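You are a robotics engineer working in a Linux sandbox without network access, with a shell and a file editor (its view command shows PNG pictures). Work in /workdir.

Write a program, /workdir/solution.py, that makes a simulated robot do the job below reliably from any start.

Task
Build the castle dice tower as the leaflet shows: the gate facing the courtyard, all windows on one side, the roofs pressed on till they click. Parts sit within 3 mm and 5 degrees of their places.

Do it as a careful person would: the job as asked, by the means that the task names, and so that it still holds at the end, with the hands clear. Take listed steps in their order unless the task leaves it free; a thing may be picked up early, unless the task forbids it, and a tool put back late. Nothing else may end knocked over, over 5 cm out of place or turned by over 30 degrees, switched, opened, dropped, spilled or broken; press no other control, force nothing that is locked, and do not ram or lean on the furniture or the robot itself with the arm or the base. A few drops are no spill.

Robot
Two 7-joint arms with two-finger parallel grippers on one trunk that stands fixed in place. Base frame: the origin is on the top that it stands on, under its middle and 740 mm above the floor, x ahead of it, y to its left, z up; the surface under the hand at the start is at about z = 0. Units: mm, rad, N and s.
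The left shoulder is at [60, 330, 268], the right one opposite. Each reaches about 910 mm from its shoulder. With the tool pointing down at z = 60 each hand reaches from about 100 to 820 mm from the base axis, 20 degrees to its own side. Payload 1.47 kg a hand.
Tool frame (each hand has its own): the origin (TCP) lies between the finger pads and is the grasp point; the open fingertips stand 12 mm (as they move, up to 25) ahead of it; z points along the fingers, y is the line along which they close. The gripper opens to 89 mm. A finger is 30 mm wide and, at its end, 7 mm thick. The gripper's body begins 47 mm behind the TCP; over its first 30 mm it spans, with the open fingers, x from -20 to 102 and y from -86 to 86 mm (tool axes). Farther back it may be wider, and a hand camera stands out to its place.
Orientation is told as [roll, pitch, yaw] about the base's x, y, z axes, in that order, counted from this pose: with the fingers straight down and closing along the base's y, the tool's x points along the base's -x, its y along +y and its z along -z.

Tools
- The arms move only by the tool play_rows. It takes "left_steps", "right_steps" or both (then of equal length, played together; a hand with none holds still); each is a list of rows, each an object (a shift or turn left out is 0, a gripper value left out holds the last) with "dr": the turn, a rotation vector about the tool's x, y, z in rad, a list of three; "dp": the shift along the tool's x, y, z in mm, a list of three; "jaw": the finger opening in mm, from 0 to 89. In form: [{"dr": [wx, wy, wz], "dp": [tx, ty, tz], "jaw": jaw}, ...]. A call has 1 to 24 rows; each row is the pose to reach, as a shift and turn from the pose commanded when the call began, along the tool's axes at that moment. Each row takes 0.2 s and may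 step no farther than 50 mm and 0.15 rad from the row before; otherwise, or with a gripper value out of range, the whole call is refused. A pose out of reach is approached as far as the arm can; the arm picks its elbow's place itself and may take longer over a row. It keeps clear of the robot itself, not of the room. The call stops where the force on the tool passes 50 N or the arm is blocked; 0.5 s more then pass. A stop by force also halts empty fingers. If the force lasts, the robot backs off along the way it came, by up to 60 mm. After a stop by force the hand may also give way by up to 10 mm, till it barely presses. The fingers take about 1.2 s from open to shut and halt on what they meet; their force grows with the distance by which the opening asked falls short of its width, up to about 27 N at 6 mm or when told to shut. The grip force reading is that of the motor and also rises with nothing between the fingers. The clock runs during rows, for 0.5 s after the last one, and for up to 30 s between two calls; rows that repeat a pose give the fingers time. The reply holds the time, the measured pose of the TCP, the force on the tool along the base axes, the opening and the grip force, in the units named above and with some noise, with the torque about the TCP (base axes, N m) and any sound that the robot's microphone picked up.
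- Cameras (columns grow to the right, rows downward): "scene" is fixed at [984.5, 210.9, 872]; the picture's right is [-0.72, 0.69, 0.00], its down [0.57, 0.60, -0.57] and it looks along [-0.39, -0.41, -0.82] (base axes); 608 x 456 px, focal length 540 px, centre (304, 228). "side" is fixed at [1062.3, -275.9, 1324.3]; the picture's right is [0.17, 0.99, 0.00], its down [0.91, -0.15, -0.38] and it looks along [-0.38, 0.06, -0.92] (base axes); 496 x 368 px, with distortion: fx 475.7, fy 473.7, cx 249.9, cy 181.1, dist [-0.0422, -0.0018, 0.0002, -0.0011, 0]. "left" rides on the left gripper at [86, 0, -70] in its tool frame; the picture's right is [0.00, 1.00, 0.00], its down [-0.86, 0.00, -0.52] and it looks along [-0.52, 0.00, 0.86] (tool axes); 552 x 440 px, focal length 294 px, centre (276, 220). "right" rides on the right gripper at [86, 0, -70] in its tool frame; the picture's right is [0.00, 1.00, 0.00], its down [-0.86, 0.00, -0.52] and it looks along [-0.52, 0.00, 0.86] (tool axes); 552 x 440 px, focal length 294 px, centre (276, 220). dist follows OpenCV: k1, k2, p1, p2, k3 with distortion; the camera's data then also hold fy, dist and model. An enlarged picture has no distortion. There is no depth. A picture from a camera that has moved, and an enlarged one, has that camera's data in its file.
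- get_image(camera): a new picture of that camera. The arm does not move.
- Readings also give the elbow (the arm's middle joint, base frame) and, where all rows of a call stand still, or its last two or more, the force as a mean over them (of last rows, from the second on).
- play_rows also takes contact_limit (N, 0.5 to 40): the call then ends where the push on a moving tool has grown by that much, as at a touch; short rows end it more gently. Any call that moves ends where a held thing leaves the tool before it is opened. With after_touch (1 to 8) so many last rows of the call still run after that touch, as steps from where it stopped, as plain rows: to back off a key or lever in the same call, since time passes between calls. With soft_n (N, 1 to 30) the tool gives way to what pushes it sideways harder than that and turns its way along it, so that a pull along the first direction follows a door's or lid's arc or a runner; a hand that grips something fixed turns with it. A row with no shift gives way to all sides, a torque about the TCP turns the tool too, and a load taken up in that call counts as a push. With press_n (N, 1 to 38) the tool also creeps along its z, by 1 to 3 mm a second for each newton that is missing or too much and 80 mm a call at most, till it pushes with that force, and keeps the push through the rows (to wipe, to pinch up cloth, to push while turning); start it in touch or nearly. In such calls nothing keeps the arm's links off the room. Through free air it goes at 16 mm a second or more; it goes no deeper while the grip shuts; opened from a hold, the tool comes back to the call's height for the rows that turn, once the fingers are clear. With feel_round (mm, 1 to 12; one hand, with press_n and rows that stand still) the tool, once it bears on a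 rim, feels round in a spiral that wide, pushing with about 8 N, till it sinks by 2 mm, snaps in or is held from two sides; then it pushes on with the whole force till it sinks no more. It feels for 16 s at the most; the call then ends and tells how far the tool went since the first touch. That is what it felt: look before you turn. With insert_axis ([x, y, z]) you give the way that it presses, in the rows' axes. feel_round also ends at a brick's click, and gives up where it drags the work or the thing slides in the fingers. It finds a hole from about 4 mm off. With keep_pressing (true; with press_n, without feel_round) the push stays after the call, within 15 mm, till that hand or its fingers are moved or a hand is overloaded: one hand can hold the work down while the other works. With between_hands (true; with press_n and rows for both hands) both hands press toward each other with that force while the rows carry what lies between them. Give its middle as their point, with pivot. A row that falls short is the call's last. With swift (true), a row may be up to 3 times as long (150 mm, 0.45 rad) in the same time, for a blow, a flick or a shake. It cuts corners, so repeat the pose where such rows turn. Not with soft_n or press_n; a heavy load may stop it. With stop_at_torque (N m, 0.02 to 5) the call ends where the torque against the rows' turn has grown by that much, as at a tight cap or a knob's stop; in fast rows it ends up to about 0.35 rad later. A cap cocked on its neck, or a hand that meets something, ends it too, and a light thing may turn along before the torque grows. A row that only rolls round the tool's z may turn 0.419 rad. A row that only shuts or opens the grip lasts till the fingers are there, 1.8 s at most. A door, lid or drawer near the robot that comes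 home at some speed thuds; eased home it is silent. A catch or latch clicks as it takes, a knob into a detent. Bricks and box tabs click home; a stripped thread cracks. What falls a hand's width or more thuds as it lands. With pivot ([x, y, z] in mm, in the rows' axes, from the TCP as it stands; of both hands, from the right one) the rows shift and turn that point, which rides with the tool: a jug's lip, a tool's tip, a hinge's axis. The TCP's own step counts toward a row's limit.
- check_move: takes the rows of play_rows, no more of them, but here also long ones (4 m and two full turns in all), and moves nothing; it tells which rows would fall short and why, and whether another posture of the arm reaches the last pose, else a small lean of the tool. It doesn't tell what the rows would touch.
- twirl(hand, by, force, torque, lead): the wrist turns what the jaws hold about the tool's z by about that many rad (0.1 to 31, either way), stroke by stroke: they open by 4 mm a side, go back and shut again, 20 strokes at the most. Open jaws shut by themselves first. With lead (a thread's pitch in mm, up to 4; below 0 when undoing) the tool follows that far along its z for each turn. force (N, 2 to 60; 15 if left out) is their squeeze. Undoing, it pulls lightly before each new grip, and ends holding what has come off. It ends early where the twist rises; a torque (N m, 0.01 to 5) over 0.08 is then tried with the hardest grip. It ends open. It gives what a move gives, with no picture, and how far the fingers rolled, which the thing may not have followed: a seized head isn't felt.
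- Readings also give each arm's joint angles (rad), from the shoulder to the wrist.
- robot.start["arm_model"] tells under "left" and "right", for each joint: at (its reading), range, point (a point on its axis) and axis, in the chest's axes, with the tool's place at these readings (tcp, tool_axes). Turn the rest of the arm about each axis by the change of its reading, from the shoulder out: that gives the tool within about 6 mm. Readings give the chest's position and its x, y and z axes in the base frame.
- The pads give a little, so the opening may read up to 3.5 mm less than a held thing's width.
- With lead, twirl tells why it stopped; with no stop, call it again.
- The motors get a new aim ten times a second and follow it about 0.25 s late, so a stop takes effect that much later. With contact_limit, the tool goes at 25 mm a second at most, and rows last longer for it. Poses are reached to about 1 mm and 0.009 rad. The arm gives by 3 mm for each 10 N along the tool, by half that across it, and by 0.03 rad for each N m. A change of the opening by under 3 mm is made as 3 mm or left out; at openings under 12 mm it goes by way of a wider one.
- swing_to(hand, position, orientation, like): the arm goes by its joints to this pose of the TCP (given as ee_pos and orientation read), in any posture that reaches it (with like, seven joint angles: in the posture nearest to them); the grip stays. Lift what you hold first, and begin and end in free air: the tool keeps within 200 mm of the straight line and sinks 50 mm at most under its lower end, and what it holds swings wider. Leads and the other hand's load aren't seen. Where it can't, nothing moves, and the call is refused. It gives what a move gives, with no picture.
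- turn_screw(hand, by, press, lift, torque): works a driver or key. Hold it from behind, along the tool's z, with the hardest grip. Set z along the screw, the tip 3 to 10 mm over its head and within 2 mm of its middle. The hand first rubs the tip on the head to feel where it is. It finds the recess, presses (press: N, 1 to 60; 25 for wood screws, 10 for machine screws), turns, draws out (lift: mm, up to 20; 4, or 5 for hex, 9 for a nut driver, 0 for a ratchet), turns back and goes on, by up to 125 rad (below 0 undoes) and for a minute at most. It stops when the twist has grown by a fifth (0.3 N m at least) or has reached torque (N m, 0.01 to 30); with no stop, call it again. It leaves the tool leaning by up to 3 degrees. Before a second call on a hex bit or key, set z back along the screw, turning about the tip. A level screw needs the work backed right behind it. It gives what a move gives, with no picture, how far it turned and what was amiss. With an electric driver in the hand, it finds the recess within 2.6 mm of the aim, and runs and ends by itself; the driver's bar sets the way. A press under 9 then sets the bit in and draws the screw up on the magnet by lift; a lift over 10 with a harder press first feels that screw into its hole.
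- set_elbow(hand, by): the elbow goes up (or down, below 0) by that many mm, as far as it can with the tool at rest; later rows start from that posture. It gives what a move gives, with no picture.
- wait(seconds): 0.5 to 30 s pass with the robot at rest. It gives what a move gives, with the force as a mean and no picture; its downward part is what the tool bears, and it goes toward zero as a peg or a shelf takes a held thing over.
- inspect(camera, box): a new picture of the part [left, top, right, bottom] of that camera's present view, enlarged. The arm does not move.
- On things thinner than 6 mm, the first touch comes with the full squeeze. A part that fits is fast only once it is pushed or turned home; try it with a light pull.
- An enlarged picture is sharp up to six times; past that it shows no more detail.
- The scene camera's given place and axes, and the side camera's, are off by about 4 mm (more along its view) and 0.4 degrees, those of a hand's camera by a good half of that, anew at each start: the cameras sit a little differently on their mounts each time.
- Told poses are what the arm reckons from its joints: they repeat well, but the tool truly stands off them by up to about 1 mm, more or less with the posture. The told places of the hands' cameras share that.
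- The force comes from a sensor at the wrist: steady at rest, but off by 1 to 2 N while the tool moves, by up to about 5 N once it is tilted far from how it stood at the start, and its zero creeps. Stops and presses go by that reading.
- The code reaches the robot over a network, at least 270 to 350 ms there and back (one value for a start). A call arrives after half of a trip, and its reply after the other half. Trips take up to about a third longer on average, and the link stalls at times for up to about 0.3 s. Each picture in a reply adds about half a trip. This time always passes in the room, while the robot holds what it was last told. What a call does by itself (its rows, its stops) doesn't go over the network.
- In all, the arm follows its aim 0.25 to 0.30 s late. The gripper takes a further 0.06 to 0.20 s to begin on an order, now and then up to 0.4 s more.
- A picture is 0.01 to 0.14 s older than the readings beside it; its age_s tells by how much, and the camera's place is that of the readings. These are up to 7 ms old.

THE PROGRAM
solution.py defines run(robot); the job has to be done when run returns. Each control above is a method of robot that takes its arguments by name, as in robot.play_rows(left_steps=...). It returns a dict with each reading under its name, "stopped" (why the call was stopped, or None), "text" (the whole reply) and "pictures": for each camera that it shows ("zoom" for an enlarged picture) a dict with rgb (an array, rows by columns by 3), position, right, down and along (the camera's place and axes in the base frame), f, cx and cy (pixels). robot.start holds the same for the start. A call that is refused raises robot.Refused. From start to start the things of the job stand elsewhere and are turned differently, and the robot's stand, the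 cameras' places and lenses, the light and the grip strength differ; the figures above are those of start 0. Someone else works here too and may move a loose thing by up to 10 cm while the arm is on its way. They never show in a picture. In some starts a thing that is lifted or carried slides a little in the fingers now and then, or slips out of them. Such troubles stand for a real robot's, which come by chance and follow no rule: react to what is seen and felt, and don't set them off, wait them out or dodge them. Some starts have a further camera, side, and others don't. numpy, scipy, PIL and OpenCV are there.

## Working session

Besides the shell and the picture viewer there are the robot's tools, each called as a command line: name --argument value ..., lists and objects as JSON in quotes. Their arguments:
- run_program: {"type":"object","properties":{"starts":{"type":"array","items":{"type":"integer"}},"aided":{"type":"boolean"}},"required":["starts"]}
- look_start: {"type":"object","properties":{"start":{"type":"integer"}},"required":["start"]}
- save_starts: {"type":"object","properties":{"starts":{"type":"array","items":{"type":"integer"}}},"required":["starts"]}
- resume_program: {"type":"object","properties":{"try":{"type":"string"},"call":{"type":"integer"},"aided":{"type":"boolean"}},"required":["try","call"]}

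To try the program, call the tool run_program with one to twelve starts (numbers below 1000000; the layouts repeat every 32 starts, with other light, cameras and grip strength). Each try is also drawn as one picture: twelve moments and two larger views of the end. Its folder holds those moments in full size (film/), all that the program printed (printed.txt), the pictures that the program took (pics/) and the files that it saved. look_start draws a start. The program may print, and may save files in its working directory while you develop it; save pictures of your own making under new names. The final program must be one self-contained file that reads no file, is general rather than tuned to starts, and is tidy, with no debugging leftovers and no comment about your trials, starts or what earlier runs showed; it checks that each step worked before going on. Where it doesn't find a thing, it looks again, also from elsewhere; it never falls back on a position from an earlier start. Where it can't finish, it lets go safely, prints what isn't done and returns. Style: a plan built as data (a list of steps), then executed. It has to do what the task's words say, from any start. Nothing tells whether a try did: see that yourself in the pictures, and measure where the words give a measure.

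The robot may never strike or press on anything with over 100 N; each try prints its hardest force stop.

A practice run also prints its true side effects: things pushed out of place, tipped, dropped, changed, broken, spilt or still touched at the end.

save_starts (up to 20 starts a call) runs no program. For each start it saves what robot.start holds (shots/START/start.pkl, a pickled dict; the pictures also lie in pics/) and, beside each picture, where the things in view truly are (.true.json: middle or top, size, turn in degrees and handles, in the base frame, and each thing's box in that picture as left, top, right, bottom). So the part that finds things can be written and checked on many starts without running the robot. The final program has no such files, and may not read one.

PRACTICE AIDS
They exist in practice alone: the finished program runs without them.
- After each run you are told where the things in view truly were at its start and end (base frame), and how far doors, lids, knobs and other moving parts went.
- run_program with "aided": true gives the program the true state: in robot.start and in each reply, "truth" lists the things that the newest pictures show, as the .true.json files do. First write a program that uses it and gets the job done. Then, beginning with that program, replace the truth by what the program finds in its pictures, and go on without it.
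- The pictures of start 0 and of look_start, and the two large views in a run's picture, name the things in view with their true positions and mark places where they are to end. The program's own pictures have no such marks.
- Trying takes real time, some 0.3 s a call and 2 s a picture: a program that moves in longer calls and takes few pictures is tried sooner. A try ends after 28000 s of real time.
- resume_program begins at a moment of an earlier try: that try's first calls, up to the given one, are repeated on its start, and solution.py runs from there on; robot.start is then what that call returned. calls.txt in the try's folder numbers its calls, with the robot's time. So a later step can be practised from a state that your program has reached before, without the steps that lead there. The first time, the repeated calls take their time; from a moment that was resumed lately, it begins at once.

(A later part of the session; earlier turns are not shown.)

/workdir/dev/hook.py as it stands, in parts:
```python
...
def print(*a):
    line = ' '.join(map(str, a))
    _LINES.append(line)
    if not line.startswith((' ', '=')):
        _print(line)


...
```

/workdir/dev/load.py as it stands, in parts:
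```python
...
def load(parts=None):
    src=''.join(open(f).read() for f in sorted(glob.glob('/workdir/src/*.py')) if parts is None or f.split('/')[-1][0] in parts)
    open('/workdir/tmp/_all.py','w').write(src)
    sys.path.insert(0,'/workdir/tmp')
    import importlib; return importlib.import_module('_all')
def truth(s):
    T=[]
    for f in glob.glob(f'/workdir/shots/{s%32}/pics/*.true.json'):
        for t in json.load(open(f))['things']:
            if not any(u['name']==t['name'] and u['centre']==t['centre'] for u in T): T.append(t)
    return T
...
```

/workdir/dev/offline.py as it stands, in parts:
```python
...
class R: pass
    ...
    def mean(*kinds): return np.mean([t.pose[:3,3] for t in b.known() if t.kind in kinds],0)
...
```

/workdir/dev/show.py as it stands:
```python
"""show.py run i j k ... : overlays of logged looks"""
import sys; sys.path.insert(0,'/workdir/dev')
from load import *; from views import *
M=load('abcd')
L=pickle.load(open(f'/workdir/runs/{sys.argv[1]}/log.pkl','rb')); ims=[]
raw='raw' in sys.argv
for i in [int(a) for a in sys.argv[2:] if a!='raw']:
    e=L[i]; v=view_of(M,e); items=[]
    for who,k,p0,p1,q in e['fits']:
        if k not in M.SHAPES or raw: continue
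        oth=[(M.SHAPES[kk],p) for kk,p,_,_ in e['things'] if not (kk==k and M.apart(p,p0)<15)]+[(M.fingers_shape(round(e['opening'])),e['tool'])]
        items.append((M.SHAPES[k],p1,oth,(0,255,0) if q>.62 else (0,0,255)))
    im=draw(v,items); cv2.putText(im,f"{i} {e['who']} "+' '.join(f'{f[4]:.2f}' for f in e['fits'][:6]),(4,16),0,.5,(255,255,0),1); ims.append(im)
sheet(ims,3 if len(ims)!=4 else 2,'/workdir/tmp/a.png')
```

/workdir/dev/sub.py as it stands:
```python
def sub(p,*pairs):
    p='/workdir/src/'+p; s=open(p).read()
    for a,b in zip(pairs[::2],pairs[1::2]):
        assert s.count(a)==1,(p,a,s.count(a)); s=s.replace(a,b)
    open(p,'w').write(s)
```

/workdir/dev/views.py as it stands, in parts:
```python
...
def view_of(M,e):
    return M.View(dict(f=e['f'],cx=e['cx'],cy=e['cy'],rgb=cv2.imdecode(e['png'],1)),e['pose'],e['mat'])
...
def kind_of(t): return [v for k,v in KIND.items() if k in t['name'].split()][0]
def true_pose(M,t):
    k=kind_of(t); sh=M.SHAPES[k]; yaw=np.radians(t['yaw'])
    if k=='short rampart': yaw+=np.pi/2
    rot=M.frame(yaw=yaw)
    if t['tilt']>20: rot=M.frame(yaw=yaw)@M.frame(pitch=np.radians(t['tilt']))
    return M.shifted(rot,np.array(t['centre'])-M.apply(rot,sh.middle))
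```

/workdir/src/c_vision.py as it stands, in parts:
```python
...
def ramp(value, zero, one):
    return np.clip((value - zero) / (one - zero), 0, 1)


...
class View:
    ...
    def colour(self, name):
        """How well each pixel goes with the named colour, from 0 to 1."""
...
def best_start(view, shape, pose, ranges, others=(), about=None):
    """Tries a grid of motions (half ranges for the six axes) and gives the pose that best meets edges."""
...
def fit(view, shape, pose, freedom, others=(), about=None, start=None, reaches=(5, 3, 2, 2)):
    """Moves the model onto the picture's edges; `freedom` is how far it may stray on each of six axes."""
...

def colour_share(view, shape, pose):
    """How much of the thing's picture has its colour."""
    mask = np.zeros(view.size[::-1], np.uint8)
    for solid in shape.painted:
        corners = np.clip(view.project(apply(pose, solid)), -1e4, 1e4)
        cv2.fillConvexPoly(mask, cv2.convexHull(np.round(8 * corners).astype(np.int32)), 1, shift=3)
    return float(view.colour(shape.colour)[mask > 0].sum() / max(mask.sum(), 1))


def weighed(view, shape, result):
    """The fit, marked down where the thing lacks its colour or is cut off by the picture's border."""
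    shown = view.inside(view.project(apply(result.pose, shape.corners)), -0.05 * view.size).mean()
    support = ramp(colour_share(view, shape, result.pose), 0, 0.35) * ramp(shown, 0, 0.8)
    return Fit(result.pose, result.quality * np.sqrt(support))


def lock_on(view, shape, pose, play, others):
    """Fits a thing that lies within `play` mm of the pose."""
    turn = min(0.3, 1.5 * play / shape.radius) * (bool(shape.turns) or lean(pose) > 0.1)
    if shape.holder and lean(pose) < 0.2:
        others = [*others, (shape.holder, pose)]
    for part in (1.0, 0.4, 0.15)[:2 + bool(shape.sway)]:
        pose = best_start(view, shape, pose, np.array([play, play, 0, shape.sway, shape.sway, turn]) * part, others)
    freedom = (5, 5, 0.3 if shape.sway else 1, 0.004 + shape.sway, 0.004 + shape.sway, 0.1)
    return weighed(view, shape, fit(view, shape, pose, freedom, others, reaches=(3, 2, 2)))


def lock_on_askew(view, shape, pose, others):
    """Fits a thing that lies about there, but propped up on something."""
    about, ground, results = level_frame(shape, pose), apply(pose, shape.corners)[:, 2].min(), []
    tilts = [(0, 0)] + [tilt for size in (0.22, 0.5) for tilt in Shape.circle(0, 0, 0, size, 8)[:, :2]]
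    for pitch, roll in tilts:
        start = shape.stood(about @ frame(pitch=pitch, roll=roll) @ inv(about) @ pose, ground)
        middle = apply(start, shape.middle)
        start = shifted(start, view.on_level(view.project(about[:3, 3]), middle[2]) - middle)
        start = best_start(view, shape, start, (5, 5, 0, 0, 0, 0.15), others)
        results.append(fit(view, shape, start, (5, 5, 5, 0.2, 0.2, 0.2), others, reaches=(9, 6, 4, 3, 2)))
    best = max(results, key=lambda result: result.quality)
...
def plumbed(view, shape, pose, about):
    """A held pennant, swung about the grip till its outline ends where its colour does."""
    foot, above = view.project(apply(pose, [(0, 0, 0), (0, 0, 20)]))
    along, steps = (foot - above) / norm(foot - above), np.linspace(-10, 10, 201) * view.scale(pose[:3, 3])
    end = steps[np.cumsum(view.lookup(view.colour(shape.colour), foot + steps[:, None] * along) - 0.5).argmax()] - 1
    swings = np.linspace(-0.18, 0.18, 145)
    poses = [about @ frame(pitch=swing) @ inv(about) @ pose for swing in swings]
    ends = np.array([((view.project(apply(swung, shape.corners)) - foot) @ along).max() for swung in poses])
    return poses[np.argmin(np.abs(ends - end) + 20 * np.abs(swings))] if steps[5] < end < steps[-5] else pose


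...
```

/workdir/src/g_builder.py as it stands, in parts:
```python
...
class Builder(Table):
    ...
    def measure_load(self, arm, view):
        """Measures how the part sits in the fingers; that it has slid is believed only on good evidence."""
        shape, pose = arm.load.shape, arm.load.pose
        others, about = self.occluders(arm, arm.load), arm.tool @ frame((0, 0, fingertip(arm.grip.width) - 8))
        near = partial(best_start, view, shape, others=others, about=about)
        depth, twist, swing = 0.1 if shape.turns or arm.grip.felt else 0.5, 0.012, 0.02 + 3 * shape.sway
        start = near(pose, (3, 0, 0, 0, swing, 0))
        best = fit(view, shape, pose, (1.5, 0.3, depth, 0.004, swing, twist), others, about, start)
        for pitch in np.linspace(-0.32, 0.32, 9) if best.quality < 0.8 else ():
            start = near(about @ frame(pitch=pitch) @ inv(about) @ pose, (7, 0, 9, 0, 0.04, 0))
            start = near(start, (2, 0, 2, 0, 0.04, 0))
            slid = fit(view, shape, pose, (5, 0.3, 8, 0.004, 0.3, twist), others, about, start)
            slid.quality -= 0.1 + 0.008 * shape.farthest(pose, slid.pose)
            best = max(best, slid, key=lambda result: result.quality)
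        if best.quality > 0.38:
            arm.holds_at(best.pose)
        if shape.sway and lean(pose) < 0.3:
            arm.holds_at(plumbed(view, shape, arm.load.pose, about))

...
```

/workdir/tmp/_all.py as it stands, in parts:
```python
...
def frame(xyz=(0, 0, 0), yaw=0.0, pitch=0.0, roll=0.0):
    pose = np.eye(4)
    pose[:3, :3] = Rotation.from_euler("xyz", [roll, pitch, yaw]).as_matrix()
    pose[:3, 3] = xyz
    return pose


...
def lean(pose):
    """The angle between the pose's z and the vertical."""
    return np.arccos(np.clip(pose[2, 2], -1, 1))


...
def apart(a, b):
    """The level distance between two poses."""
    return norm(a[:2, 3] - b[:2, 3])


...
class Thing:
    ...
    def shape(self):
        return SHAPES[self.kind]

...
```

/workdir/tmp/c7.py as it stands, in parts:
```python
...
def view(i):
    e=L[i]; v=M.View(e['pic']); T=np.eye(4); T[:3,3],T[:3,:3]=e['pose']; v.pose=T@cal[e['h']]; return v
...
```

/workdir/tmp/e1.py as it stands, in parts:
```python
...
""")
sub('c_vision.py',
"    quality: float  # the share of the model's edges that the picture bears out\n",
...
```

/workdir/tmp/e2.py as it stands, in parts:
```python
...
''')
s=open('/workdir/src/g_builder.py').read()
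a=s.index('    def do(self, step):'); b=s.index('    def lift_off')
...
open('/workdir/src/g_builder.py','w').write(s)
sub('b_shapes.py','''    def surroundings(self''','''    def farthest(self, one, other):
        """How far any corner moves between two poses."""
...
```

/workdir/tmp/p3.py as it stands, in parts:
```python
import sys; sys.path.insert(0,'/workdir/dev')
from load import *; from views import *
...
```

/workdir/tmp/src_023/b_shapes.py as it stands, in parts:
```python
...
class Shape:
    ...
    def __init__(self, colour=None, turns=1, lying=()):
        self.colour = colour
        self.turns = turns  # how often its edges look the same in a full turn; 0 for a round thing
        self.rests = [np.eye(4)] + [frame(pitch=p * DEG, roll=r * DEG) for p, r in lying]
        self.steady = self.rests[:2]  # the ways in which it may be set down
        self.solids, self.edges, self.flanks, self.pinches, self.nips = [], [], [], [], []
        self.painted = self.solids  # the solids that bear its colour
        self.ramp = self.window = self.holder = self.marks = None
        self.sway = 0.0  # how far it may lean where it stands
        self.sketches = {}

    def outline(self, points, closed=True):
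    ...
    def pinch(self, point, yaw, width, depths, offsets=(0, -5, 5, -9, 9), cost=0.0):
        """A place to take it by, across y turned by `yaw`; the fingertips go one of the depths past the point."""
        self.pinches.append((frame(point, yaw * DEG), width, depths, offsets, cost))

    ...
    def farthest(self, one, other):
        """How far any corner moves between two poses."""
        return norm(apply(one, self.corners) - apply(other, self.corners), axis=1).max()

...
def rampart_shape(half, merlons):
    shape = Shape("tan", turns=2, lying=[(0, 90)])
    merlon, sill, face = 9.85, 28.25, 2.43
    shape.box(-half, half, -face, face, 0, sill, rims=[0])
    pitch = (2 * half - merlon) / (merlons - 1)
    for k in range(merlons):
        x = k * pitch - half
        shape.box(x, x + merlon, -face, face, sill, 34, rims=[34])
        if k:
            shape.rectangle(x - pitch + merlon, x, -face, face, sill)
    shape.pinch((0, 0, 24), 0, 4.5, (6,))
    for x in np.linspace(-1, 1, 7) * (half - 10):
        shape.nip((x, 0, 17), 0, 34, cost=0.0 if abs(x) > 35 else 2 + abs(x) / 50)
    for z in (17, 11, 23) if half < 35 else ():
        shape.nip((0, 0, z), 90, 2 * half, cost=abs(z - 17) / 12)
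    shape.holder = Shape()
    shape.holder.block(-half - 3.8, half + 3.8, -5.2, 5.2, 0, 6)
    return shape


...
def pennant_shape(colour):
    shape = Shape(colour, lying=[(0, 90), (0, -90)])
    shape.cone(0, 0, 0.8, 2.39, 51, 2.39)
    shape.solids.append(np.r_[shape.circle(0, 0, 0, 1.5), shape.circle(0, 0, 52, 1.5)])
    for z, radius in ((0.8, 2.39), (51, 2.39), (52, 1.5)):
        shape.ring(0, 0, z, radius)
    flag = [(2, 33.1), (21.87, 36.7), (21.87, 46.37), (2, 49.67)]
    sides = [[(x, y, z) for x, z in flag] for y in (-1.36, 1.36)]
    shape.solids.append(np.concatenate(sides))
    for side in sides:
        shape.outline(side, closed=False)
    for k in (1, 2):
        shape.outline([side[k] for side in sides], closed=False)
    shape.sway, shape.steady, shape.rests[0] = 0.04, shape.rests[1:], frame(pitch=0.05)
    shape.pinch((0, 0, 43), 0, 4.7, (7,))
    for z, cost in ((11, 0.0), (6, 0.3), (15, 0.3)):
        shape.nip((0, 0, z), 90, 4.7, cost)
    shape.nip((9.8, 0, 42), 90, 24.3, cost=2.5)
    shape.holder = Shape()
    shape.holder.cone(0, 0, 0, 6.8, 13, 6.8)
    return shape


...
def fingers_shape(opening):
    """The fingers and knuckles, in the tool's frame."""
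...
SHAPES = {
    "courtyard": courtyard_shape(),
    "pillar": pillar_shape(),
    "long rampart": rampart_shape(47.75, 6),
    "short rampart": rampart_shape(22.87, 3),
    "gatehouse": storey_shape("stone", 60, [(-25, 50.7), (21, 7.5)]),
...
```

View /workdir/tmp/a.png

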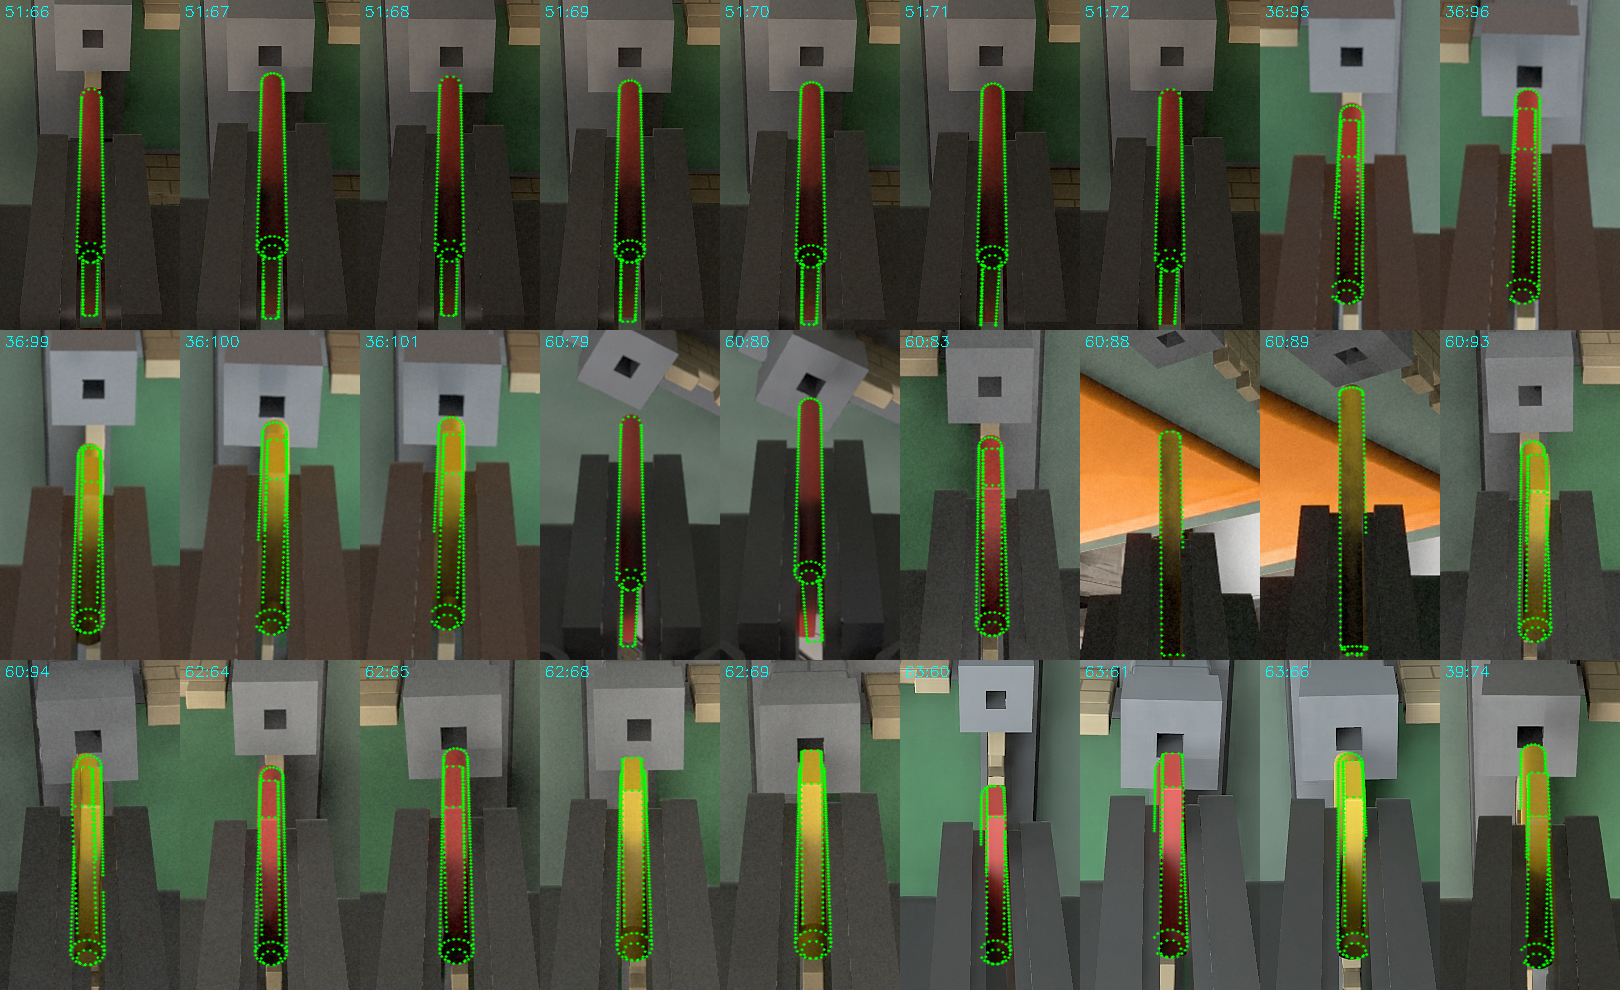

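```bash
cd /workdir && python dev/sum.py 023_start33 023_start46 | cut -c1-250 | grep -E '###|long' | head -20; cat > tmp/e.py <<'EOF'
import sys; sys.path.insert(0,'/workdir/dev')
from sub import sub
sub('c_vision.py',
''' - 0.5).argmax()] - 1
''',''' - 0.5).argmax()]
''',
'''    if shape.holder and lean(pose) < 0.2:
        others = [*others, (shape.holder, pose)]
    for part in (1.0, 0.4, 0.15)[:2 + bool(shape.sway)]:
        pose = best_start(view, shape, pose, np.array([play, play, 0, shape.sway, shape.sway, turn]) * part, others)
    freedom = (5, 5, 0.3 if shape.sway else 1, 0.004 + shape.sway, 0.004 + shape.sway, 0.1)
    return weighed(view, shape, fit(view, shape, pose, freedom, others, reaches=(3, 2, 2)))
''','''    freedom = (5, 5, 0.3 if shape.sway else 1, 0.004 + shape.sway, 0.004 + shape.sway, 0.1)

    def settled(pose, parts):
        hiding = [*others, (shape.holder, pose)] if shape.holder and lean(pose) < 0.2 else others
        for part in parts:
            pose = best_start(view, shape, pose, np.array([play, play, 0, shape.sway, shape.sway, turn]) * part, hiding)
        return weighed(view, shape, fit(view, shape, pose, freedom, hiding, reaches=(3, 2, 2)))

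    result = settled(pose, (1.0, 0.4, 0.15)[:2 + bool(shape.sway)])
    if not shape.period or result.quality < 0.4:
        return result
    rivals = [settled(result.pose @ frame((k * shape.period, 0, 0)), (0.2,)) for k in (-2, -1, 1, 2)]
    return max(result, *rivals, key=lambda rival: rival.quality + colour_share(view, shape, rival.pose))
''')
sub('b_shapes.py',
'''        self.sway = 0.0  # how far it may lean where it stands
''','''        self.sway = 0.0  # how far it may lean where it stands
        self.period = 0.0  # the step at which its edges repeat along x
''',
'''    pitch = (2 * half - merlon) / (merlons - 1)
    for k in range(merlons):
        x = k * pitch - half
''','''    shape.period = (2 * half - merlon) / (merlons - 1)
    for k in range(merlons):
        x = k * shape.period - half
''','x - pitch + merlon','x - shape.period + merlon',
'shape.pinch((0, 0, 43), 0, 4.7, (7,))','shape.pinch((5, 0, 43), 0, 4.7, (7,), offsets=(0, -5, 5))')
sub('g_builder.py','''        if best.quality > 0.38:
''','''        if shape.farthest(pose, best.pose) > 2:
            swung = fit(view, shape, pose, (5, 0.3, depth, 0.004, 0.3, twist), others, about, best.pose)
            best = swung if swung.quality > best.quality + 0.03 else best
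        if best.quality > 0.38:
''')
EOF
python tmp/e.py
cat > tmp/r1.py <<'EOF'
import sys; sys.path.insert(0,'/workdir/dev')
from load import *; from views import *
M=load('abcd')
np.set_printoptions(precision=2,suppress=True,linewidth=200)
for r in sys.argv[1:]:
    L=pickle.load(open(f'/workdir/runs/{r}/log.pkl','rb')); s=int(r.split('start')[1]); T=[(kind_of(t),true_pose(M,t)) for t in truth(s) if 'rampart' in t['name']]
    for i,e in enumerate(L[:45]):
        for who,k,p0,p1,q in e['fits']:
            if who=='note' and 'rampart' in k and M.lean(p1)<.2:
                v=view_of(M,e); sh=M.SHAPES[k]
                oth=[(M.SHAPES[kk],p) for kk,p,_,_ in e['things'] if not (kk==k and M.apart(p,p1)<25)]+[(M.fingers_shape(round(e['opening'])),e['tool'])]
                err=lambda p:min(M.apart(p,t) for kk,t in T if kk==k)
                out=''
                for sft in (0,1,-1):
                    st=p1@M.frame((sft*sh.period,0,0)); res=M.lock_on(v,sh,st,4,oth); out+=' | %.1f>%.1f q%.2f c%.2f'%(err(st),err(res.pose),res.quality,M.colour_share(v,sh,res.pose))
                print(r,i,e['who'],k[:5],out,flush=True)
EOF
OMP_NUM_THREADS=1 python tmp/r1.py 023_start33 023_start46 023_start57 023_start62
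```

```text
##### 023_start33
#91 long rampart right c0.0 0>0: L25 s.79 m.63 f.99 <MISS -0.79> m.67 f.99 <MISS 1.65> m.61 f.99 <MISS -1.> m.66 f.99 <MISS 1.57> !!#142 fetch: the long rampart does not go into its place m.72 f.98
#154 long rampart right c0.0 0>0: L32 s.80 m.69 f.99 <MISS -1.28> m.65 f.99 <MISS 1.51> m.64 f1.00 <MISS -1.73> m.68 f.99 <MISS 1.51> !!#206 fetch: the long rampart does not go into its place m.73 f.98
#216 long rampart right c0.2 0>0: L39 s.80 m.68 f1.00 <MISS 37.49> m.61 f1.00 <MISS 38.24> m.57 f1.00 <MISS 36.77> m.69 f1.00 <MISS 37.61> !!#244 fetch: the long rampart does not go into its place m.73 f.98
#254 long rampart right c0.3 0>0: L46 s.80
#258 long rampart right c0.3 0>0: L47 s.94 m.79 f1.00 <ok -5.55> f.99 c.97
#280 long rampart left c0.6 7>8: L50 s.86 m.61 f.82 <ok -5.93> f.83 c.90
##### 023_start46
#144 long rampart right c0.0 0>0: L27 s.94 m.75 f.99 <ok -6.17> f.93 c.95
#164 long rampart right c0.0 0>0: L30 s.78
#167 long rampart right c0.2 0>0: L31 s.89 m.67 f.90 <ok -6.56> f.94 c.96
023_start33 4 overview long   | 2.1>2.2 q0.90 c0.95 | 15.0>2.2 q0.90 c0.95 | 19.3>2.2 q0.90 c0.95
023_start33 6 take_stock long   | 15.9>1.0 q0.67 c0.96 | 33.0>1.1 q0.68 c0.97 | 1.2>1.1 q0.68 c0.96
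023_start33 7 take_stock short  | 2.0>1.7 q0.76 c0.92 | 16.4>1.5 q0.76 c0.92 | 19.5>1.5 q0.76 c0.91
023_start33 22 sight short  | 1.3>1.5 q0.94 c0.94 | 16.6>1.5 q0.94 c0.94 | 19.2>1.9 q0.93 c0.94
023_start33 25 sight long   | 16.9>0.6 q0.96 c0.97 | 34.0>0.6 q0.96 c0.97 | 0.6>0.6 q0.96 c0.97
023_start33 32 sight long   | 17.3>0.4 q0.97 c0.96 | 0.2>0.4 q0.97 c0.96 | 34.4>0.4 q0.97 c0.96
023_start33 39 sight long   | 17.2>16.8 q0.94 c0.98 | 0.2>16.7 q0.95 c0.98 | 34.3>0.2 q0.95 c0.96
023_start46 5 overview long   | 16.5>0.9 q0.99 c0.97 | 0.9>0.9 q0.98 c0.98 | 33.6>0.9 q0.98 c0.98
023_start46 5 overview short  | 1.1>1.1 q0.91 c0.85 | 18.2>1.1 q0.91 c0.85 | 17.8>1.1 q0.91 c0.85
023_start46 6 take_stock long   | 1.2>1.2 q0.89 c0.94 | 17.9>1.2 q0.89 c0.94 | 16.4>1.2 q0.89 c0.94
023_start46 17 sight short  | 0.6>0.7 q0.91 c0.94 | 17.7>0.8 q0.92 c0.94 | 18.2>0.7 q0.92 c0.94
023_start46 24 sight short  | 242.9>242.9 q0.91 c0.96 | 244.9>243.0 q0.91 c0.95 | 242.2>243.0 q0.91 c0.96
023_start46 27 sight long   | 0.7>0.7 q0.94 c0.98 | 17.8>0.7 q0.94 c0.98 | 16.5>0.7 q0.94 c0.98
023_start46 30 sight long   | 1.2>1.2 q0.93 c0.99 | 18.3>1.1 q0.93 c0.99 | 16.0>1.2 q0.93 c0.99
023_start46 31 sight long   | 0.9>0.8 q0.89 c0.98 | 17.9>0.8 q0.89 c0.98 | 16.4>0.8 q0.89 c0.98
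023_start57 5 overview long   | 0.4>0.5 q0.96 c0.97 | 16.7>0.5 q0.97 c0.97 | 17.5>0.6 q0.97 c0.97
023_start57 6 take_stock long   | 0.7>0.7 q0.77 c0.95 | 17.5>0.7 q0.77 c0.95 | 16.7>0.7 q0.76 c0.95
023_start57 7 take_stock short  | 1.4>1.4 q0.77 c0.92 | 17.6>1.4 q0.77 c0.92 | 18.4>1.4 q0.76 c0.92
023_start57 22 sight short  | 0.8>1.0 q0.92 c0.96 | 18.6>1.0 q0.92 c0.96 | 17.3>1.1 q0.92 c0.96
023_start57 25 sight long   | 1.2>1.2 q0.94 c0.98 | 18.2>1.2 q0.94 c0.98 | 16.1>1.3 q0.94 c0.98
023_start57 28 sight long   | 0.6>0.7 q0.94 c0.98 | 16.6>0.8 q0.94 c0.98 | 17.7>0.7 q0.94 c0.97
023_start62 4 overview short  | 1.2>1.2 q0.90 c0.90 | 16.8>1.2 q0.90 c0.90 | 19.1>1.1 q0.90 c0.90
023_start62 5 take_stock long   | 0.6>0.6 q0.83 c0.99 | 16.5>0.6 q0.83 c0.99 | 17.7>0.6 q0.83 c0.99
023_start62 6 take_stock long   | 0.6>0.7 q0.72 c0.97 | 16.5>0.7 q0.73 c0.97 | 17.7>0.7 q0.73 c0.97
023_start62 21 sight short  | 0.5>0.6 q0.89 c0.96 | 17.4>0.6 q0.89 c0.96 | 18.5>0.6 q0.89 c0.96
023_start62 24 sight long   | 0.7>0.7 q0.89 c0.97 | 16.7>0.7 q0.90 c0.98 | 17.6>0.7 q0.89 c0.97
023_start62 27 sight long   | 0.9>0.9 q0.89 c0.99 | 16.8>0.9 q0.89 c0.99 | 17.5>0.9 q0.89 c0.98
```

```bash
cd /workdir && python dev/show.py 023_start33 39 46 40 25
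```

```text
(no output)
```

View /workdir/tmp/a.png

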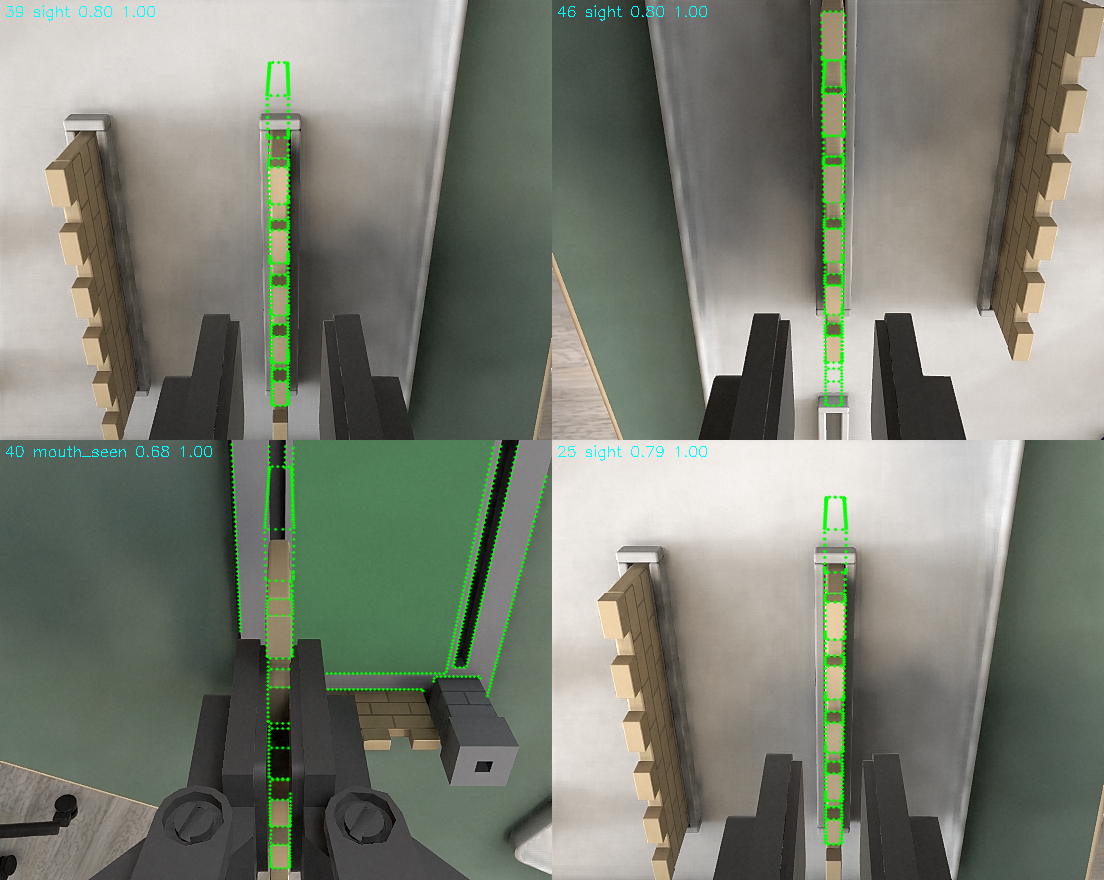

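```bash
cd /workdir && cat > tmp/e.py <<'EOF'
import sys; sys.path.insert(0,'/workdir/dev')
from sub import sub
sub('c_vision.py',
'''def colour_share(view, shape, pose):
    """How much of the thing's picture has its colour."""
''','''def coat(view, shape, pose):
    """How well each pixel of the thing's picture goes with its colour."""
''',
'''    return float(view.colour(shape.colour)[mask > 0].sum() / max(mask.sum(), 1))
''','''    return np.r_[view.colour(shape.colour)[mask > 0], 0]
''',
'ramp(colour_share(view, shape, result.pose), 0, 0.35)','ramp(coat(view, shape, result.pose).mean(), 0, 0.35)',
'''    return max(result, *rivals, key=lambda rival: rival.quality + colour_share(view, shape, rival.pose))
''','''    area = len(coat(view, shape, result.pose))
    return max(result, *rivals, key=lambda rival: rival.quality + (2 * coat(view, shape, rival.pose) - 1).sum() / area)
''')
EOF
python tmp/e.py; sed -i 's/M.colour_share(v,sh,res.pose)/M.coat(v,sh,res.pose).mean()/' tmp/r1.py; OMP_NUM_THREADS=1 python tmp/r1.py 023_start33 023_start46 023_start60 023_start51 | awk '{print}' | cut -c1-140
```

```text
023_start33 4 overview long   | 2.1>2.2 q0.90 c0.95 | 15.0>2.2 q0.90 c0.95 | 19.3>2.2 q0.90 c0.95
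023_start33 6 take_stock long   | 15.9>1.0 q0.67 c0.96 | 33.0>1.1 q0.68 c0.97 | 1.2>1.1 q0.68 c0.96
023_start33 7 take_stock short  | 2.0>1.7 q0.76 c0.92 | 16.4>1.5 q0.76 c0.92 | 19.5>1.5 q0.76 c0.91
023_start33 22 sight short  | 1.3>1.5 q0.94 c0.94 | 16.6>1.5 q0.94 c0.94 | 19.2>1.9 q0.93 c0.94
023_start33 25 sight long   | 16.9>0.6 q0.96 c0.97 | 34.0>0.6 q0.96 c0.97 | 0.6>0.6 q0.96 c0.97
023_start33 32 sight long   | 17.3>0.4 q0.97 c0.96 | 0.2>0.4 q0.97 c0.96 | 34.4>0.4 q0.97 c0.96
023_start33 39 sight long   | 17.2>0.3 q0.95 c0.96 | 0.2>0.3 q0.95 c0.96 | 34.3>0.2 q0.95 c0.96
023_start46 5 overview long   | 16.5>0.9 q0.99 c0.97 | 0.9>0.9 q0.98 c0.97 | 33.6>0.9 q0.98 c0.97
023_start46 5 overview short  | 1.1>1.1 q0.91 c0.85 | 18.2>1.1 q0.91 c0.85 | 17.8>1.1 q0.91 c0.85
023_start46 6 take_stock long   | 1.2>1.2 q0.89 c0.94 | 17.9>1.2 q0.89 c0.94 | 16.4>1.2 q0.89 c0.94
023_start46 17 sight short  | 0.6>0.7 q0.91 c0.94 | 17.7>0.8 q0.92 c0.94 | 18.2>0.7 q0.92 c0.94
023_start46 24 sight short  | 242.9>242.9 q0.91 c0.96 | 244.9>243.0 q0.91 c0.95 | 242.2>243.0 q0.91 c0.96
023_start46 27 sight long   | 0.7>0.7 q0.94 c0.98 | 17.8>0.7 q0.94 c0.98 | 16.5>0.7 q0.94 c0.98
023_start46 30 sight long   | 1.2>1.2 q0.93 c0.99 | 18.3>1.1 q0.93 c0.99 | 16.0>1.2 q0.93 c0.99
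023_start46 31 sight long   | 0.9>0.8 q0.89 c0.98 | 17.9>0.8 q0.89 c0.98 | 16.4>0.8 q0.89 c0.98
023_start60 5 overview long   | 0.5>0.5 q0.89 c0.97 | 17.6>0.5 q0.89 c0.97 | 16.7>0.5 q0.88 c0.97
023_start60 5 overview short  | 0.6>0.6 q0.94 c0.89 | 18.1>0.6 q0.93 c0.89 | 17.8>0.6 q0.94 c0.89
023_start60 6 take_stock long   | 1.0>1.1 q0.79 c0.93 | 18.1>1.1 q0.79 c0.93 | 16.2>1.1 q0.79 c0.93
023_start60 19 sight short  | 0.7>0.8 q0.88 c0.95 | 17.5>0.8 q0.86 c0.94 | 18.4>0.8 q0.88 c0.95
023_start60 26 sight short  | 251.7>251.7 q0.88 c0.96 | 253.9>251.7 q0.88 c0.96 | 250.7>251.7 q0.89 c0.96
023_start60 29 sight long   | 1.2>1.2 q0.94 c0.98 | 18.1>1.3 q0.94 c0.98 | 16.2>1.3 q0.94 c0.98
023_start60 32 sight long   | 1.1>1.0 q0.90 c0.98 | 17.7>1.0 q0.91 c0.98 | 16.6>1.0 q0.90 c0.98
023_start51 4 overview long   | 1.2>1.3 q0.88 c0.92 | 16.1>1.1 q0.92 c0.91 | 18.2>1.1 q0.92 c0.91
023_start51 4 overview short  | 1.9>1.9 q0.89 c0.81 | 16.2>1.9 q0.89 c0.81 | 19.7>1.9 q0.89 c0.81
023_start51 5 take_stock long   | 1.3>1.3 q0.90 c0.91 | 16.2>1.2 q0.90 c0.92 | 18.1>1.3 q0.91 c0.92
023_start51 17 sight short  | 0.7>0.9 q0.92 c0.94 | 17.5>0.9 q0.92 c0.94 | 18.4>0.9 q0.92 c0.94
023_start51 20 sight long   | 1.0>1.0 q0.96 c0.98 | 17.7>0.9 q0.96 c0.98 | 16.6>1.0 q0.96 c0.98
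023_start51 23 sight long   | 1.1>1.0 q0.95 c0.98 | 17.8>1.0 q0.95 c0.98 | 16.6>1.0 q0.95 c0.98
```

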